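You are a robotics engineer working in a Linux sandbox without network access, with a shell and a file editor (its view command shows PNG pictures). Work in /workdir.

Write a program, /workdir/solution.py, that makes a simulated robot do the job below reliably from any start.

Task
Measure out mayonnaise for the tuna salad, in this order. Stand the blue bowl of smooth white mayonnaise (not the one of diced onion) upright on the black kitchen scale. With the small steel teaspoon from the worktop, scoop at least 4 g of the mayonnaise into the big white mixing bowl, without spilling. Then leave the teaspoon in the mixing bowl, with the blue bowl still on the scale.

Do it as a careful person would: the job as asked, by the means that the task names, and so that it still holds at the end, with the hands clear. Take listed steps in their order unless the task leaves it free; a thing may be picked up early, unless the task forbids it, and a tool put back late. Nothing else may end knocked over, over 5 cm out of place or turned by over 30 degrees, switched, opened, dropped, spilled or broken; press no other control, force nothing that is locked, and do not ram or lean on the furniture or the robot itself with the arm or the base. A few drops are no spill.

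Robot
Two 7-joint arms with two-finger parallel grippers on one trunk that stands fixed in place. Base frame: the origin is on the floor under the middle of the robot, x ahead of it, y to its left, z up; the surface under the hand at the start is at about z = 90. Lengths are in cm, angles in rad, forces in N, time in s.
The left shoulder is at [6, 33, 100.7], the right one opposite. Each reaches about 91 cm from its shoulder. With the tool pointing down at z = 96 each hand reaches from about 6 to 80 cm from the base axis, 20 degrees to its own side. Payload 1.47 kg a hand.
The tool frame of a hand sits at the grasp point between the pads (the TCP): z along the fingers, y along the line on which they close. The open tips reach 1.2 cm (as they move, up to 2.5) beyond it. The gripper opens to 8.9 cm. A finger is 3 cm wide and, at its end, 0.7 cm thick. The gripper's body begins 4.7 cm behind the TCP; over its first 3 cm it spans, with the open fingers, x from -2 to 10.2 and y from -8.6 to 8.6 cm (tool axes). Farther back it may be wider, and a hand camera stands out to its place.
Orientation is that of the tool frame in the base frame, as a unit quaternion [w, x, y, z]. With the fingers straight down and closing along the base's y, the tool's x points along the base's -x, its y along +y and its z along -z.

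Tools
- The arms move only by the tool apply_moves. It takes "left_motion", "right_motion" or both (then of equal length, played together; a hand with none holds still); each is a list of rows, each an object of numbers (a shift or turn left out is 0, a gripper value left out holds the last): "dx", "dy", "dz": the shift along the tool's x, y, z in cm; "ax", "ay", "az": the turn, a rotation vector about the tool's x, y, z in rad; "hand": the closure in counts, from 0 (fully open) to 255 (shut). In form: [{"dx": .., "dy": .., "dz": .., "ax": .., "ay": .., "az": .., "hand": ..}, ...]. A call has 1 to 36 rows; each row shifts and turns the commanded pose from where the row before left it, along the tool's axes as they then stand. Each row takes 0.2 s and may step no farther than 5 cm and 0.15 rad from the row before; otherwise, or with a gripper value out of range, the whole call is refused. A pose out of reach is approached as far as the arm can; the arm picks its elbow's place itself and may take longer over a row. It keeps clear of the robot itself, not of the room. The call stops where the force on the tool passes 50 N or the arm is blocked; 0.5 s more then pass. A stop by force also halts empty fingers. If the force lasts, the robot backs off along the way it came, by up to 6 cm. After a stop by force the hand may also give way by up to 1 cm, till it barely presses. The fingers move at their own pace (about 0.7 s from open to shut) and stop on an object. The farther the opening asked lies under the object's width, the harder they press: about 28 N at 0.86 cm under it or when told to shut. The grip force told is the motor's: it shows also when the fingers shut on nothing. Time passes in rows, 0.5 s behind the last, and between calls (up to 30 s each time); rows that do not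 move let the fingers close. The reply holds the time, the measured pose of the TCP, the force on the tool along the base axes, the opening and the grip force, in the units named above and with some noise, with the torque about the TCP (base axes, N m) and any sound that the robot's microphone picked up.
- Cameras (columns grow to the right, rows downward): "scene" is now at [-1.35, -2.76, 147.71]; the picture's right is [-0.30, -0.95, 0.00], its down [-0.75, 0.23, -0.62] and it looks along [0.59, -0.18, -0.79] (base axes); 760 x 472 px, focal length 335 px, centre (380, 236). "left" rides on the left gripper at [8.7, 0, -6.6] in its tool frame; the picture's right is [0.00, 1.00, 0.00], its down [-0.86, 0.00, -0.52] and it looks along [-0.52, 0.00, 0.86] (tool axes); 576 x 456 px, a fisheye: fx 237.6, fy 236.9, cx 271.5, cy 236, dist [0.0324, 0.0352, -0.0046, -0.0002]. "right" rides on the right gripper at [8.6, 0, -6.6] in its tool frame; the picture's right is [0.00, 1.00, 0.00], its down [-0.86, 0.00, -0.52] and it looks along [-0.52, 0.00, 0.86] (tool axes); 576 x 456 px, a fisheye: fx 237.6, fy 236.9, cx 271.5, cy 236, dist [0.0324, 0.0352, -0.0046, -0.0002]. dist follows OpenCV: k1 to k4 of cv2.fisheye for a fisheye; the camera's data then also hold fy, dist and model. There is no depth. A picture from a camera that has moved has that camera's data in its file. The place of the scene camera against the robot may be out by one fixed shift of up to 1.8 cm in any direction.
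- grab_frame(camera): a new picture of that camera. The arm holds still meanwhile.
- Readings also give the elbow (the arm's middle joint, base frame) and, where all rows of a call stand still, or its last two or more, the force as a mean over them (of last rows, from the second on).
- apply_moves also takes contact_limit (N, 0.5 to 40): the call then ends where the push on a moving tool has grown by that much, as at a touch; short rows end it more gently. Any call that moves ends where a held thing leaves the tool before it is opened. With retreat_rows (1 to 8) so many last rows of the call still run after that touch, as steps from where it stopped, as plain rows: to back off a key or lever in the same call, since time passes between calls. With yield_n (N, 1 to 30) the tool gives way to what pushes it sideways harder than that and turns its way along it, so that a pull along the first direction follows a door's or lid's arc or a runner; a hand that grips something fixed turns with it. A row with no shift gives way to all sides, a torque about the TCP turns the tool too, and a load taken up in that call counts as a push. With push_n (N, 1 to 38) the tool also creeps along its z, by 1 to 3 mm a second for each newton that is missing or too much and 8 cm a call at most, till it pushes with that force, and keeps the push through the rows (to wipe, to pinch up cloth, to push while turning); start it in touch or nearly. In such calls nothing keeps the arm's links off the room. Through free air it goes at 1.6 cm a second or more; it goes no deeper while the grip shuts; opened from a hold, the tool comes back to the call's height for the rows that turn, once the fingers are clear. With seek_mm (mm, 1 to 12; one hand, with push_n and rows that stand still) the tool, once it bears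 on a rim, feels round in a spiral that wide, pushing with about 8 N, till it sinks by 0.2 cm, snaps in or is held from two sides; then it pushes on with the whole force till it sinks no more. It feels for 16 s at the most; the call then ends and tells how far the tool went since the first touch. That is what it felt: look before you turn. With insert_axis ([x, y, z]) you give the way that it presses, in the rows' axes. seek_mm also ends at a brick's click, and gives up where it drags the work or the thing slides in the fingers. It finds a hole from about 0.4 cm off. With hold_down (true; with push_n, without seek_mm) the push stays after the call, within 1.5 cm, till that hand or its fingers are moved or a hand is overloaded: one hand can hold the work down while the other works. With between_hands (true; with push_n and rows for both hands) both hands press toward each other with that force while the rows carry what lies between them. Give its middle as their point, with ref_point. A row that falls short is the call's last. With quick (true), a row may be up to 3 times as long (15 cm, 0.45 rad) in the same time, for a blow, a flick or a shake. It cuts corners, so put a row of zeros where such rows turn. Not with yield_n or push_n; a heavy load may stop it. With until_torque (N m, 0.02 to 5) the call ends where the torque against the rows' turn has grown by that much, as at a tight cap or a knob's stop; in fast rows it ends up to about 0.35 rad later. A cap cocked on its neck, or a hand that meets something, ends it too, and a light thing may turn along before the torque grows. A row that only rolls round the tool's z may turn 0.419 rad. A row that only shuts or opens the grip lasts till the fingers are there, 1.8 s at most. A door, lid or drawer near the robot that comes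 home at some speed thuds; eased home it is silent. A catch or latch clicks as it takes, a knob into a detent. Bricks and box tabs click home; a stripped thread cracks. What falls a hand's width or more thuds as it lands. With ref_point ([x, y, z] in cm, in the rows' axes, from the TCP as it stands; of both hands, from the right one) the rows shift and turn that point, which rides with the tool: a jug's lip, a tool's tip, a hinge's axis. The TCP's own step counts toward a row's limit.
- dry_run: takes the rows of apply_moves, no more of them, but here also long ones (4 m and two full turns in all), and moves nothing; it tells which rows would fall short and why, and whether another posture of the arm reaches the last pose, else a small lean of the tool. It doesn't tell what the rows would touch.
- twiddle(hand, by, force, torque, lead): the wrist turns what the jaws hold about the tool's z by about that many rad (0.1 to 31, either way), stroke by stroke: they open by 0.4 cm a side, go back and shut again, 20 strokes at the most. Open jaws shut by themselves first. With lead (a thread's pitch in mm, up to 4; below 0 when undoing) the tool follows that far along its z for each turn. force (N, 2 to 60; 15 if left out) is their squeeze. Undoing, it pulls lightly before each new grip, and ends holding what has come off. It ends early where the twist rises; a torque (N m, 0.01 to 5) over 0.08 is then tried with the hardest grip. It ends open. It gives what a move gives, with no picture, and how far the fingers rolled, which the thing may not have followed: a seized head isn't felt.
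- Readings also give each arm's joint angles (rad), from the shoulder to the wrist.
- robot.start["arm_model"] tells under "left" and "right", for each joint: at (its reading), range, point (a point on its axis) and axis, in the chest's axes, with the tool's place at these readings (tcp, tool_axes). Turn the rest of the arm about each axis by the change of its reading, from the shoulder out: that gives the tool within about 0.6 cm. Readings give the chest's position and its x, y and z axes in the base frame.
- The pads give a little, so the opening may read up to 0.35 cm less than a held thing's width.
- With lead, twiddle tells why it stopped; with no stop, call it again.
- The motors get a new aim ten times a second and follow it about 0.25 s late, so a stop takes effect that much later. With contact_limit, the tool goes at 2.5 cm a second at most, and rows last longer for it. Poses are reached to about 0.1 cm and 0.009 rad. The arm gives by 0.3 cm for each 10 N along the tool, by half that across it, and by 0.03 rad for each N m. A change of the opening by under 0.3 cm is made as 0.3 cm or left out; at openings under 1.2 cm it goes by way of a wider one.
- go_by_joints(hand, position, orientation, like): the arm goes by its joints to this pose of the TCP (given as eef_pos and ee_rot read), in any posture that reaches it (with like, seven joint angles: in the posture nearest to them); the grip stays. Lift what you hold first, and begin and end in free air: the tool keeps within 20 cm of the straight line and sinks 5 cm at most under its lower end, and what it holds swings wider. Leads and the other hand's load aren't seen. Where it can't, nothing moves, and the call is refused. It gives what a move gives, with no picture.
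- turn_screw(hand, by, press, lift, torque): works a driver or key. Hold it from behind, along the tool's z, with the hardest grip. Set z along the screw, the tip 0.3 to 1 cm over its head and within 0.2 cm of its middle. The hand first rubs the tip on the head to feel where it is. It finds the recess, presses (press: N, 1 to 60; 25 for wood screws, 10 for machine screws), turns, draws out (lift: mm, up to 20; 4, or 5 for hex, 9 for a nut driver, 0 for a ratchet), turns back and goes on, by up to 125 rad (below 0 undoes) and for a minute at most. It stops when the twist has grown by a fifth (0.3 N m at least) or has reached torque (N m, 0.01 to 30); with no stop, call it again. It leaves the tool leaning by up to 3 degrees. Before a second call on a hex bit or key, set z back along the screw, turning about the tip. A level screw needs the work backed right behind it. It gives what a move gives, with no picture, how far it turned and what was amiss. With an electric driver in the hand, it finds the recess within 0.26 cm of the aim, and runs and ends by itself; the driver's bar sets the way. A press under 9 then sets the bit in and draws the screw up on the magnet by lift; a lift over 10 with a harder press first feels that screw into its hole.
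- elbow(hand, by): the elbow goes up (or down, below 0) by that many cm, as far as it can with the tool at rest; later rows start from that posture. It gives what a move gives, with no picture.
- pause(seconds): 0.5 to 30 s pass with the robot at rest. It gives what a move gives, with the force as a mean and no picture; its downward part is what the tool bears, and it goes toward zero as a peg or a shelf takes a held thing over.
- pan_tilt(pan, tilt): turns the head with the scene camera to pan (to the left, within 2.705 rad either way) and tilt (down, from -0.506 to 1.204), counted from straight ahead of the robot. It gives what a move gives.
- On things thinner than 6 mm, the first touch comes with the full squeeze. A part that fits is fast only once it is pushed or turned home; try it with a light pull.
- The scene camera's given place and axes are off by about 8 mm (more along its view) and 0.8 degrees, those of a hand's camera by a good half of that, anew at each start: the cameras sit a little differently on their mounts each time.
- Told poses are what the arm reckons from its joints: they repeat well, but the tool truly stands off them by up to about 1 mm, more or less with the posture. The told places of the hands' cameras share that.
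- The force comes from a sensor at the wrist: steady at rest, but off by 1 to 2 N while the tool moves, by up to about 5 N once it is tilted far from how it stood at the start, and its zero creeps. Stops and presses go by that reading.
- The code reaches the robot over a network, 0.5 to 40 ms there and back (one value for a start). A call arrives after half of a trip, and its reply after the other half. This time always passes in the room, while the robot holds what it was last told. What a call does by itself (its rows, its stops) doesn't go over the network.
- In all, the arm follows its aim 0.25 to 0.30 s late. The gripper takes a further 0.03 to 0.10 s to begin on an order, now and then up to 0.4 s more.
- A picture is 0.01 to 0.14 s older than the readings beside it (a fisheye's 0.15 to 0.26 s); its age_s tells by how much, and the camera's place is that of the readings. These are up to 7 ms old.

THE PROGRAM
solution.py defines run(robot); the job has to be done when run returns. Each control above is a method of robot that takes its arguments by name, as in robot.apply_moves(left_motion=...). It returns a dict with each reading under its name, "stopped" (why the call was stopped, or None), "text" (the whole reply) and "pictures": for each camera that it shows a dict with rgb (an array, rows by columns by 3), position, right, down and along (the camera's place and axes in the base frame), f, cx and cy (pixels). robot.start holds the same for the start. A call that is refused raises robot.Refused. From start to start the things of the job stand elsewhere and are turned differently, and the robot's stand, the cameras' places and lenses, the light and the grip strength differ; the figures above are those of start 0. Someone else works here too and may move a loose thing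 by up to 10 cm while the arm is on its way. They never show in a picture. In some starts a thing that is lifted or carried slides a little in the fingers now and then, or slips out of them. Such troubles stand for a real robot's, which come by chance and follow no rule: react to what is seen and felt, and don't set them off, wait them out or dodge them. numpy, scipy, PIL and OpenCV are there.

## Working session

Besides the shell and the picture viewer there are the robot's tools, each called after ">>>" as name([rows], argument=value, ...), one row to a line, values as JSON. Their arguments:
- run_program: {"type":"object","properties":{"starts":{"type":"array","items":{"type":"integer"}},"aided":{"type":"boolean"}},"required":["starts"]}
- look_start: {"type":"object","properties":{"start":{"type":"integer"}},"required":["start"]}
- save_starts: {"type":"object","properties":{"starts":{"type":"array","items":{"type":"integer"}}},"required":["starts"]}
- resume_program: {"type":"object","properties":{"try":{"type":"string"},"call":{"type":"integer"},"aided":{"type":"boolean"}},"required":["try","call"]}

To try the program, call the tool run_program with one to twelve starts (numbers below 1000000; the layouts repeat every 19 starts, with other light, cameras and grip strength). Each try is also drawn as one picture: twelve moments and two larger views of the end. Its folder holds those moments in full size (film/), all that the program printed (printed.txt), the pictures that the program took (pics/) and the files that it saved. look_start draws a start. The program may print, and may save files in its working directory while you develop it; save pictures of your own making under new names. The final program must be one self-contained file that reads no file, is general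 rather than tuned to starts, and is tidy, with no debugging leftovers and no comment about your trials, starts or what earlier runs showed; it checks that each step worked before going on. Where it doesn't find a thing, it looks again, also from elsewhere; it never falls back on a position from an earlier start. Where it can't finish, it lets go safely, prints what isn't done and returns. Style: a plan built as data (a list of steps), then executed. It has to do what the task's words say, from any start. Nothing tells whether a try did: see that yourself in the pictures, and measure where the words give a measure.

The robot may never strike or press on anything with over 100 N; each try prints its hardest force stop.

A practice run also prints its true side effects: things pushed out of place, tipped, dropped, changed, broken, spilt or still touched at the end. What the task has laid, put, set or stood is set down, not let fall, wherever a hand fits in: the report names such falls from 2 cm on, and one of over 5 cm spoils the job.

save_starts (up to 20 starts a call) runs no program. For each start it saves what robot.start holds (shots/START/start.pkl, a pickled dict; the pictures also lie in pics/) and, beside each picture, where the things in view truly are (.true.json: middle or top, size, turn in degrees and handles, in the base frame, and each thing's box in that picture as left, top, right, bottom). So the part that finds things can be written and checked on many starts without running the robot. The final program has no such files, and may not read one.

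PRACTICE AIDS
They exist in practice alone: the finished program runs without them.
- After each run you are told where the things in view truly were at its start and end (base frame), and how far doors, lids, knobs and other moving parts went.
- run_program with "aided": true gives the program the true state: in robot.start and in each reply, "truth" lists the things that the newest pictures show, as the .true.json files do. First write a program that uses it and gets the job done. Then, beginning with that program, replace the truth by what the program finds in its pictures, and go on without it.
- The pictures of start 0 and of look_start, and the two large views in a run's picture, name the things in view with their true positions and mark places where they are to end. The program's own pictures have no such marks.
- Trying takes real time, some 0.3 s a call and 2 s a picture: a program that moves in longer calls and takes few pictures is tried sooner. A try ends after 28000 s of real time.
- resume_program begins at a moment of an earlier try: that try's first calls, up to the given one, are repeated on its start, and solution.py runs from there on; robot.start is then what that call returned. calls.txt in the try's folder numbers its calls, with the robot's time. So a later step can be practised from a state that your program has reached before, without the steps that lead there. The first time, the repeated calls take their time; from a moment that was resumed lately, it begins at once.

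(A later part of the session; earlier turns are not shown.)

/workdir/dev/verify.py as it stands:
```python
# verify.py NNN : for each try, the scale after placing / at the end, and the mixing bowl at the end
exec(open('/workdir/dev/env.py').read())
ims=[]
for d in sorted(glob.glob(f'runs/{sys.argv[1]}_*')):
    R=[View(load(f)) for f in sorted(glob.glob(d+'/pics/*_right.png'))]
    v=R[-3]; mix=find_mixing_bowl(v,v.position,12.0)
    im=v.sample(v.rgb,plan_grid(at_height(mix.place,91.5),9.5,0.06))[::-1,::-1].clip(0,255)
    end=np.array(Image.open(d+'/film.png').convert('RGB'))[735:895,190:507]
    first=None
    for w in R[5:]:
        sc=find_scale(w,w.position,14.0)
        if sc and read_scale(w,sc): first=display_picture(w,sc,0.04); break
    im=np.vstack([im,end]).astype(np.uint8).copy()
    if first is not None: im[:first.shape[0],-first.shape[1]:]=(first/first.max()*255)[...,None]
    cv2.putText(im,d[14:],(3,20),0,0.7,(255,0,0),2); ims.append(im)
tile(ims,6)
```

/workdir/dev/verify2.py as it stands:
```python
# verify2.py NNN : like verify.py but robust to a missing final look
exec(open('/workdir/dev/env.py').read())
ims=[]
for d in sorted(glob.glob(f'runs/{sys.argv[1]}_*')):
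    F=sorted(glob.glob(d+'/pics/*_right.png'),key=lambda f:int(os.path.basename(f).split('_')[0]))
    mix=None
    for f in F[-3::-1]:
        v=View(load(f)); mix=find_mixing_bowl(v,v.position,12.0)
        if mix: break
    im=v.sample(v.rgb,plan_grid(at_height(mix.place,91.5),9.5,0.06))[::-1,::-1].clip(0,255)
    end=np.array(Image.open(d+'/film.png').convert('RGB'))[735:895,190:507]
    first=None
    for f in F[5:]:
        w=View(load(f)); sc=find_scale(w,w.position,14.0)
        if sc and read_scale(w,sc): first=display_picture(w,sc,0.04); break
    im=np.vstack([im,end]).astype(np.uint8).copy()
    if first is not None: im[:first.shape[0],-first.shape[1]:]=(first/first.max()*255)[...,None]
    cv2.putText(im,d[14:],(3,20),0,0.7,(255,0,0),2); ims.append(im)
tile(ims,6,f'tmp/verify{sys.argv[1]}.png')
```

>>> run_program(starts=[68,69,70,71,72,73,74,75,76,77,79,80])

```text
start 68: the program ran to its end; ended at 301 s after 182 calls; force stops 0; side effects: none; picture: runs/048_start68/film.png
truly, at the start (base frame, cm): mayonnaise bowl middle [69.4, -3.5, 92.3], turned -90.0 degrees; kitchen scale pan top [45.8, 6.0, 91.8], turned -90.0 degrees; teaspoon middle [40.2, 22.0, 90.7], turned -7.0 degrees; mixing bowl middle [46.0, -18.0, 95.0], turned -90.0 degrees; kitchen scale tare button middle [35.4, 0.5, 91.9], slid to -0.0 (shut 0.0, open 0.2); kitchen scale middle [44.0, 6.0, 90.9], turned -90.0 degrees
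truly, at the end (base frame, cm): mayonnaise bowl middle [45.4, 6.2, 94.1], turned -90.0 degrees; kitchen scale pan top [45.8, 6.0, 91.8], turned -90.0 degrees; teaspoon middle [44.4, -16.7, 93.2], turned -54.0 degrees; mixing bowl middle [46.0, -18.0, 95.0], turned -90.0 degrees
truly, parts that move: kitchen scale tare button slides from 0 (shut) to 2 (open) mm: -0 at the start, -0 to -0 on the way, -0 at the end
Done: the scale lost 13 g; the mixing bowl holds about 13 g.

start 69: the program ran to its end; ended at 320 s after 225 calls; force stops 0; side effects: none; picture: runs/048_start69/film.png
truly, at the start (base frame, cm): mayonnaise bowl middle [74.4, -3.5, 92.3], turned -90.0 degrees; kitchen scale pan top [50.8, 6.0, 91.8], turned -90.0 degrees; teaspoon middle [49.8, 19.8, 90.7], turned -19.0 degrees; mixing bowl middle [45.0, -16.8, 95.0], turned -5.0 degrees; kitchen scale tare button middle [40.4, 0.5, 91.9], slid to -0.0 (shut 0.0, open 0.2); kitchen scale middle [49.0, 6.0, 90.9], turned -90.0 degrees
truly, at the end (base frame, cm): mayonnaise bowl middle [50.4, 5.7, 94.1], turned -89.0 degrees; kitchen scale pan top [50.8, 6.0, 91.8], turned -90.0 degrees; teaspoon middle [39.7, -11.4, 96.8], turned -72.0 degrees; mixing bowl middle [45.0, -16.8, 95.0], turned -5.0 degrees
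truly, parts that move: kitchen scale tare button slides from 0 (shut) to 2 (open) mm: -0 at the start, -0 to -0 on the way, -0 at the end
While trying to pick up the teaspoon: the teaspoon slipped out of the fingers.
While trying to scoop at least 4 g of mayonnaise into the mixing bowl: the teaspoon slipped out of the fingers.
While trying to scoop at least 4 g of mayonnaise into the mixing bowl: the teaspoon has to be picked up again.
While trying to pick up the teaspoon: the fingers cannot get at the teaspoon.
While trying to pick up the teaspoon: the fingers missed the upturned teaspoon.
While trying to scoop at least 4 g of mayonnaise into the mixing bowl: the teaspoon slipped out of the fingers.
Done: the scale lost 9 g; the mixing bowl holds about 9 g.

start 70: the program ran to its end; ended at 277 s after 164 calls; force stops 0; side effects: none; picture: runs/048_start70/film.png
truly, at the start (base frame, cm): mayonnaise bowl middle [69.4, -3.5, 92.3], turned -90.0 degrees; kitchen scale pan top [45.8, 6.0, 91.8], turned -90.0 degrees; teaspoon middle [49.9, 25.2, 90.7], turned -115.0 degrees; mixing bowl middle [43.3, -29.5, 95.0], turned -179.0 degrees; kitchen scale middle [44.0, 6.0, 90.9], turned -90.0 degrees; kitchen scale tare button middle [35.4, 0.5, 91.9], slid to -0.0 (shut 0.0, open 0.2); gherkin piece middle [62.9, 9.1, 92.9], turned -108.0 degrees; gherkin bowl middle [63.5, 9.3, 92.0], turned -90.0 degrees; gherkin piece middle [64.5, 8.1, 92.6], turned -119.0 degrees; anchovy fillet middle [61.5, 1.0, 91.2], turned -91.0 degrees; anchovy fillet middle [62.4, 2.6, 91.4], turned -90.0 degrees; anchovy dish middle [62.9, 1.5, 91.1], turned -90.0 degrees; anchovy fillet middle [62.9, 0.9, 91.2], turned -93.0 degrees; anchovy fillet middle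 [63.4, 2.9, 91.1], turned -90.0 degrees; anchovy fillet middle [63.3, 1.9, 91.3], turned -88.0 degrees; chilli sauce dish middle [69.2, 9.4, 95.7], turned -90.0 degrees
truly, at the end (base frame, cm): mayonnaise bowl middle [45.1, 5.9, 94.1], turned -89.0 degrees; kitchen scale pan top [45.8, 6.0, 91.8], turned -90.0 degrees; teaspoon middle [42.1, -27.9, 93.2], turned -61.0 degrees; mixing bowl middle [43.3, -29.5, 95.0], turned -179.0 degrees
truly, parts that move: kitchen scale tare button slides from 0 (shut) to 2 (open) mm: -0 at the start, -0 to -0 on the way, -0 at the end
Done: the scale lost 8 g; the mixing bowl holds about 8 g.

start 71: the program ran to its end; ended at 171 s after 112 calls; force stops 0; side effects: none; picture: runs/048_start71/film.png
truly, at the start (base frame, cm): mayonnaise bowl middle [74.4, -3.5, 92.3], turned -90.0 degrees; kitchen scale pan top [50.8, 6.0, 91.8], turned -90.0 degrees; teaspoon middle [47.7, 21.5, 90.7], turned -37.0 degrees; mixing bowl middle [45.5, -26.4, 95.0], turned 105.0 degrees; kitchen scale tare button middle [40.4, 0.5, 91.9], slid to -0.0 (shut 0.0, open 0.2); kitchen scale middle [49.0, 6.0, 90.9], turned -90.0 degrees; gherkin piece middle [67.9, 9.1, 92.9], turned -108.0 degrees; anchovy fillet middle [66.5, 0.9, 91.2], turned -91.0 degrees; gherkin bowl middle [68.5, 9.3, 92.0], turned -90.0 degrees; anchovy fillet middle [67.4, 2.6, 91.4], turned -90.0 degrees; anchovy dish middle [67.9, 1.5, 91.1], turned -90.0 degrees; anchovy fillet middle [67.9, 0.9, 91.2], turned -93.0 degrees; anchovy fillet middle [68.3, 1.8, 91.3], turned -88.0 degrees; anchovy fillet middle [68.4, 2.8, 91.1], turned -90.0 degrees; anchovy fillet middle [68.4, 0.6, 91.4], turned -90.0 degrees; anchovy fillet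 middle [68.6, 0.2, 90.9], turned -93.0 degrees
truly, at the end (base frame, cm): mayonnaise bowl middle [50.3, 6.0, 94.1], turned -90.0 degrees; kitchen scale pan top [50.8, 6.0, 91.8], turned -90.0 degrees; teaspoon middle [44.2, -24.9, 93.2], turned -57.0 degrees; mixing bowl middle [45.5, -26.4, 95.0], turned 105.0 degrees
truly, parts that move: kitchen scale tare button slides from 0 (shut) to 2 (open) mm: -0 at the start, -0 to -0 on the way, -0 at the end
Done: the scale lost 9 g; the mixing bowl holds about 9 g.

start 72: the program ran to its end; ended at 230 s after 156 calls; force stops 0; side effects: none; picture: runs/048_start72/film.png
truly, at the start (base frame, cm): mayonnaise bowl middle [64.4, 1.5, 92.3], turned -90.0 degrees; kitchen scale pan top [40.8, 11.0, 91.8], turned -90.0 degrees; teaspoon middle [32.5, 33.2, 90.7], turned 3.0 degrees; mixing bowl middle [41.0, -13.0, 95.0], turned -90.0 degrees; kitchen scale middle [39.0, 11.0, 90.9], turned -90.0 degrees; kitchen scale tare button middle [30.4, 5.5, 91.9], slid to -0.0 (shut 0.0, open 0.2); gherkin piece middle [57.2, 15.6, 92.7], turned 126.0 degrees; gherkin piece middle [57.9, 14.1, 92.9], turned -108.0 degrees; gherkin piece middle [58.9, 15.0, 92.8], turned -69.0 degrees; gherkin piece middle [59.7, 16.2, 93.0], turned 23.0 degrees; gherkin bowl middle [58.5, 14.3, 92.0], turned -90.0 degrees; gherkin piece middle [59.5, 13.1, 92.6], turned -119.0 degrees; steel cup middle [60.9, -10.9, 91.6], turned -90.0 degrees; gherkin piece middle [60.4, 13.1, 93.2], turned -114.0 degrees; anchovy fillet middle [57.4, 7.6, 91.4], turned -90.0 degrees; anchovy fillet middle [56.5, 6.0, 91.2], turned -91.0 degrees
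truly, at the end (base frame, cm): mayonnaise bowl middle [40.6, 11.2, 94.1], turned -90.0 degrees; kitchen scale pan top [40.8, 11.0, 91.8], turned -90.0 degrees; teaspoon middle [39.5, -11.7, 93.2], turned -53.0 degrees; mixing bowl middle [41.0, -13.0, 95.0], turned -90.0 degrees
truly, parts that move: kitchen scale tare button slides from 0 (shut) to 2 (open) mm: -0 at the start, -0 to -0 on the way, -0 at the end
While trying to pick up the teaspoon: the fingers missed the teaspoon.
Done: the scale lost 8 g; the mixing bowl holds about 8 g.

start 73: the program ran to its end; ended at 201 s after 121 calls; force stops 0; side effects: none; picture: runs/048_start73/film.png
truly, at the start (base frame, cm): mayonnaise bowl middle [74.4, -8.5, 92.3], turned -90.0 degrees; kitchen scale pan top [50.8, 1.0, 91.8], turned -90.0 degrees; teaspoon middle [41.2, 21.1, 90.7], turned 72.0 degrees; mixing bowl middle [45.9, -25.5, 95.0], turned -98.0 degrees; kitchen scale tare button middle [40.4, -4.5, 91.9], slid to -0.0 (shut 0.0, open 0.2); kitchen scale middle [49.0, 1.0, 90.9], turned -90.0 degrees
truly, at the end (base frame, cm): mayonnaise bowl middle [50.6, 1.1, 94.1], turned -89.0 degrees; kitchen scale pan top [50.8, 1.0, 91.8], turned -90.0 degrees; teaspoon middle [45.1, -24.3, 92.9], turned -59.0 degrees; mixing bowl middle [45.9, -25.5, 95.0], turned -99.0 degrees
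truly, parts that move: kitchen scale tare button slides from 0 (shut) to 2 (open) mm: -0 at the start, -0 to -0 on the way, -0 at the end
Done: the scale lost 8 g; the mixing bowl holds about 8 g.

start 74: the program ran to its end; ended at 174 s after 112 calls; force stops 0; side effects: none; picture: runs/048_start74/film.png
truly, at the start (base frame, cm): mayonnaise bowl middle [79.4, -13.5, 92.3], turned -90.0 degrees; kitchen scale pan top [55.8, -4.0, 91.8], turned -90.0 degrees; teaspoon middle [52.1, 20.7, 90.7], turned -66.0 degrees; mixing bowl middle [49.1, -35.4, 95.0], turned -95.0 degrees; kitchen scale middle [54.0, -4.0, 90.9], turned -90.0 degrees; kitchen scale tare button middle [45.4, -9.5, 91.9], slid to -0.0 (shut 0.0, open 0.2); gherkin piece middle [72.9, -0.9, 92.9], turned -108.0 degrees; gherkin bowl middle [73.5, -0.7, 92.0], turned -90.0 degrees; anchovy fillet middle [72.4, -7.4, 91.4], turned -90.0 degrees; anchovy fillet middle [71.5, -9.0, 91.2], turned -91.0 degrees; chilli sauce dish middle [79.2, -0.6, 95.7], turned -90.0 degrees; anchovy fillet middle [73.4, -7.1, 91.1], turned -90.0 degrees; anchovy dish middle [72.9, -8.5, 91.1], turned -90.0 degrees; anchovy fillet middle [73.3, -8.1, 91.3], turned -88.0 degrees; anchovy fillet middle [72.9, -9.1, 91.2], turned -93.0 degrees; anchovy fillet middle [73.4, -9.4, 91.4], turned -90.0 degrees
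truly, at the end (base frame, cm): mayonnaise bowl middle [55.5, -3.8, 94.1], turned -90.0 degrees; kitchen scale pan top [55.8, -4.0, 91.8], turned -90.0 degrees; teaspoon middle [48.0, -34.4, 92.9], turned -58.0 degrees; mixing bowl middle [49.1, -35.4, 95.0], turned -95.0 degrees
truly, parts that move: kitchen scale tare button slides from 0 (shut) to 2 (open) mm: -0 at the start, -0 to -0 on the way, -0 at the end; top left unit drawer slides from 0 (shut) to 475 (open) mm: 0 at the start, 0 to 0 on the way, 0 at the end
Done: the scale lost 8 g; the mixing bowl holds about 8 g.

start 75: the program ran to its end; ended at 274 s after 176 calls; force stops 0; side effects: none; picture: runs/048_start75/film.png
truly, at the start (base frame, cm): mayonnaise bowl middle [69.4, -3.5, 92.3], turned -90.0 degrees; kitchen scale pan top [45.8, 6.0, 91.8], turned -90.0 degrees; teaspoon middle [36.8, 25.0, 90.7], turned -138.0 degrees; mixing bowl middle [46.0, -18.0, 95.0], turned -90.0 degrees; kitchen scale tare button middle [35.4, 0.5, 91.9], slid to -0.0 (shut 0.0, open 0.2); kitchen scale middle [44.0, 6.0, 90.9], turned -90.0 degrees; steel cup middle [65.9, -15.9, 91.6], turned -90.0 degrees; anchovy fillet middle [61.5, 0.9, 91.2], turned -91.0 degrees; anchovy fillet middle [62.4, 2.6, 91.4], turned -90.0 degrees; anchovy fillet middle [62.9, 0.9, 91.2], turned -93.0 degrees; anchovy dish middle [62.9, 1.5, 91.1], turned -90.0 degrees; anchovy fillet middle [63.6, 0.2, 90.9], turned -93.0 degrees; anchovy fillet middle [63.4, 0.6, 91.4], turned -90.0 degrees; anchovy fillet middle [63.3, 1.8, 91.3], turned -88.0 degrees; gherkin piece middle [62.9, 9.1, 92.9], turned -108.0 degrees; mint bowl middle [71.3, -11.3, 92.0], turned -90.0 degrees
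truly, at the end (base frame, cm): mayonnaise bowl middle [45.9, 6.1, 94.1], turned -91.0 degrees; kitchen scale pan top [45.8, 6.0, 91.8], turned -90.0 degrees; teaspoon middle [44.6, -16.7, 93.1], turned -52.0 degrees; mixing bowl middle [46.0, -18.0, 95.0], turned -90.0 degrees
truly, parts that move: kitchen scale tare button slides from 0 (shut) to 2 (open) mm: -0 at the start, -0 to -0 on the way, -0 at the end
While trying to pick up the teaspoon: the teaspoon is no longer where it was.
Done: the scale lost 8 g; the mixing bowl holds about 7 g.

start 76: the program ran to its end; ended at 177 s after 112 calls; force stops 0; side effects: none; picture: runs/048_start76/film.png
truly, at the start (base frame, cm): mayonnaise bowl middle [69.4, -8.5, 92.3], turned -90.0 degrees; kitchen scale pan top [45.8, 1.0, 91.8], turned -90.0 degrees; teaspoon middle [51.2, 20.6, 90.7], turned 62.0 degrees; mixing bowl middle [46.0, -23.0, 95.0], turned -90.0 degrees; kitchen scale middle [44.0, 1.0, 90.9], turned -90.0 degrees; kitchen scale tare button middle [35.4, -4.5, 91.9], slid to -0.0 (shut 0.0, open 0.2); gherkin piece middle [62.9, 4.1, 92.9], turned -108.0 degrees; gherkin bowl middle [63.5, 4.3, 92.0], turned -90.0 degrees; gherkin piece middle [64.5, 3.1, 92.6], turned -119.0 degrees; gherkin piece middle [65.4, 3.1, 93.2], turned -114.0 degrees; anchovy fillet middle [62.4, -2.4, 91.4], turned -90.0 degrees; anchovy fillet middle [61.5, -4.1, 91.2], turned -91.0 degrees; chilli sauce dish middle [69.2, 4.4, 95.7], turned -90.0 degrees; anchovy fillet middle [63.4, -2.2, 91.1], turned -90.0 degrees; anchovy dish middle [62.9, -3.5, 91.1], turned -90.0 degrees; anchovy fillet middle [63.3, -3.2, 91.3], turned -88.0 degrees
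truly, at the end (base frame, cm): mayonnaise bowl middle [45.2, 1.2, 94.1], turned -90.0 degrees; kitchen scale pan top [45.8, 1.0, 91.8], turned -90.0 degrees; teaspoon middle [44.7, -22.2, 93.0], turned -54.0 degrees; mixing bowl middle [46.0, -23.0, 95.0], turned -90.0 degrees
truly, parts that move: kitchen scale tare button slides from 0 (shut) to 2 (open) mm: -0 at the start, -0 to -0 on the way, -0 at the end
Done: the scale lost 9 g; the mixing bowl holds about 9 g.

start 77: the program ran to its end; ended at 194 s after 121 calls; force stops 0; side effects: none; picture: runs/048_start77/film.png
truly, at the start (base frame, cm): mayonnaise bowl middle [69.4, 1.5, 92.3], turned -90.0 degrees; kitchen scale pan top [45.8, 11.0, 91.8], turned -90.0 degrees; teaspoon middle [39.2, 29.9, 90.7], turned -65.0 degrees; mixing bowl middle [39.1, -15.7, 95.0], turned 95.0 degrees; kitchen scale tare button middle [35.4, 5.5, 91.9], slid to -0.0 (shut 0.0, open 0.2); kitchen scale middle [44.0, 11.0, 90.9], turned -90.0 degrees
truly, at the end (base frame, cm): mayonnaise bowl middle [45.4, 11.1, 94.1], turned -90.0 degrees; kitchen scale pan top [45.8, 11.0, 91.8], turned -90.0 degrees; teaspoon middle [38.1, -14.7, 93.0], turned -58.0 degrees; mixing bowl middle [39.1, -15.7, 95.0], turned 95.0 degrees
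truly, parts that move: kitchen scale tare button slides from 0 (shut) to 2 (open) mm: -0 at the start, -0 to -0 on the way, -0 at the end
Done: the scale lost 6 g; the mixing bowl holds about 6 g.

start 79: the program ran to its end; ended at 193 s after 121 calls; force stops 0; side effects: none; picture: runs/048_start79/film.png
truly, at the start (base frame, cm): mayonnaise bowl middle [74.4, -3.5, 92.3], turned -90.0 degrees; kitchen scale pan top [50.8, 6.0, 91.8], turned -90.0 degrees; teaspoon middle [53.0, 23.7, 90.7], turned 49.0 degrees; mixing bowl middle [51.0, -18.0, 95.0], turned -90.0 degrees; kitchen scale tare button middle [40.4, 0.5, 91.9], slid to -0.0 (shut 0.0, open 0.2); kitchen scale middle [49.0, 6.0, 90.9], turned -90.0 degrees
truly, at the end (base frame, cm): mayonnaise bowl middle [50.6, 6.2, 94.1], turned -90.0 degrees; kitchen scale pan top [50.8, 6.0, 91.8], turned -90.0 degrees; teaspoon middle [49.4, -17.0, 93.1], turned -49.0 degrees; mixing bowl middle [51.0, -18.0, 95.0], turned -90.0 degrees
truly, parts that move: kitchen scale tare button slides from 0 (shut) to 2 (open) mm: -0 at the start, -0 to -0 on the way, -0 at the end
Done: the scale lost 7 g; the mixing bowl holds about 6 g.

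start 80: the program ran to its end; ended at 529 s after 390 calls; force stops 0; side effects: spilled 10 ml or g; something was spilt; picture: runs/048_start80/film.png
truly, at the start (base frame, cm): mayonnaise bowl middle [74.4, -3.5, 92.3], turned -90.0 degrees; kitchen scale pan top [50.8, 6.0, 91.8], turned -90.0 degrees; teaspoon middle [55.4, 23.8, 90.7], turned -138.0 degrees; mixing bowl middle [45.1, -25.9, 95.0], turned -1.0 degrees; kitchen scale tare button middle [40.4, 0.5, 91.9], slid to -0.0 (shut 0.0, open 0.2); kitchen scale middle [49.0, 6.0, 90.9], turned -90.0 degrees; gherkin piece middle [67.9, 9.1, 92.9], turned -108.0 degrees
truly, at the end (base frame, cm): mayonnaise bowl middle [50.4, 6.1, 94.1], turned -89.0 degrees; kitchen scale pan top [50.8, 6.0, 91.8], turned -90.0 degrees; teaspoon middle [45.7, -0.9, 91.7], turned -77.0 degrees; mixing bowl middle [45.1, -25.9, 95.0], turned -1.0 degrees
truly, parts that move: kitchen scale tare button slides from 0 (shut) to 2 (open) mm: -0 at the start, -0 to -0 on the way, -0 at the end
While trying to scoop at least 4 g of mayonnaise into the mixing bowl: the teaspoon slipped out of the fingers.
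While trying to scoop at least 4 g of mayonnaise into the mixing bowl: the teaspoon has to be picked up again.
While trying to scoop at least 4 g of mayonnaise into the mixing bowl: the teaspoon slipped out of the fingers.
While trying to scoop at least 4 g of mayonnaise into the mixing bowl: the teaspoon has to be picked up again.
While trying to scoop at least 4 g of mayonnaise into the mixing bowl: the teaspoon slipped out of the fingers.
While trying to scoop at least 4 g of mayonnaise into the mixing bowl: the teaspoon has to be picked up again.
While trying to scoop at least 4 g of mayonnaise into the mixing bowl: the teaspoon slipped out of the fingers.
While trying to scoop at least 4 g of mayonnaise into the mixing bowl: the teaspoon has to be picked up again.
While trying to pick up the teaspoon: the fingers cannot get at the teaspoon.
While trying to pick up the teaspoon: the fingers cannot get at the teaspoon.
While trying to pick up the teaspoon: the fingers cannot get at the teaspoon.
While trying to pick up the teaspoon: the fingers cannot get at the teaspoon.
While trying to pick up the teaspoon: the fingers cannot get at the teaspoon.
While trying to pick up the teaspoon: the fingers cannot get at the teaspoon.
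While trying to pick up the teaspoon: the fingers cannot get at the teaspoon.
While trying to pick up the teaspoon: the fingers cannot get at the teaspoon.
While trying to pick up the teaspoon: the fingers cannot get at the teaspoon.
Not done: pick up the teaspoon; scoop at least 4 g of mayonnaise into the mixing bowl; leave the teaspoon in the mixing bowl; have the blue bowl still on the scale.
```

```bash
cd /workdir && cmp solution.py solution_v6_final.py && echo same && python3 dev/verify2.py 048 && ls runs | tail -15 && cat runs/048_start80/printed.txt && wc -l src/*.py
```

```text
same
045_start55
046_start55
047_start60
048_start68
048_start69
048_start70
048_start71
048_start72
048_start73
048_start74
048_start75
048_start76
048_start77
048_start79
048_start80
While trying to scoop at least 4 g of mayonnaise into the mixing bowl: the teaspoon slipped out of the fingers.
While trying to scoop at least 4 g of mayonnaise into the mixing bowl: the teaspoon has to be picked up again.
While trying to scoop at least 4 g of mayonnaise into the mixing bowl: the teaspoon slipped out of the fingers.
While trying to scoop at least 4 g of mayonnaise into the mixing bowl: the teaspoon has to be picked up again.
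While trying to scoop at least 4 g of mayonnaise into the mixing bowl: the teaspoon slipped out of the fingers.
While trying to scoop at least 4 g of mayonnaise into the mixing bowl: the teaspoon has to be picked up again.
While trying to scoop at least 4 g of mayonnaise into the mixing bowl: the teaspoon slipped out of the fingers.
While trying to scoop at least 4 g of mayonnaise into the mixing bowl: the teaspoon has to be picked up again.
While trying to pick up the teaspoon: the fingers cannot get at the teaspoon.
While trying to pick up the teaspoon: the fingers cannot get at the teaspoon.
While trying to pick up the teaspoon: the fingers cannot get at the teaspoon.
While trying to pick up the teaspoon: the fingers cannot get at the teaspoon.
While trying to pick up the teaspoon: the fingers cannot get at the teaspoon.
While trying to pick up the teaspoon: the fingers cannot get at the teaspoon.
While trying to pick up the teaspoon: the fingers cannot get at the teaspoon.
While trying to pick up the teaspoon: the fingers cannot get at the teaspoon.
While trying to pick up the teaspoon: the fingers cannot get at the teaspoon.
Not done: pick up the teaspoon; scoop at least 4 g of mayonnaise into the mixing bowl; leave the teaspoon in the mixing bowl; have the blue bowl still on the scale.
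  116 src/a_head.py
  132 src/b_view.py
  358 src/c_find.py
   67 src/d_read.py
  247 src/e_arm.py
  173 src/f_kitchen.py
  141 src/g_bowl.py
  233 src/h_spoon.py
  143 src/i_scoop.py
   64 src/z_plan.py
 1674 total
```

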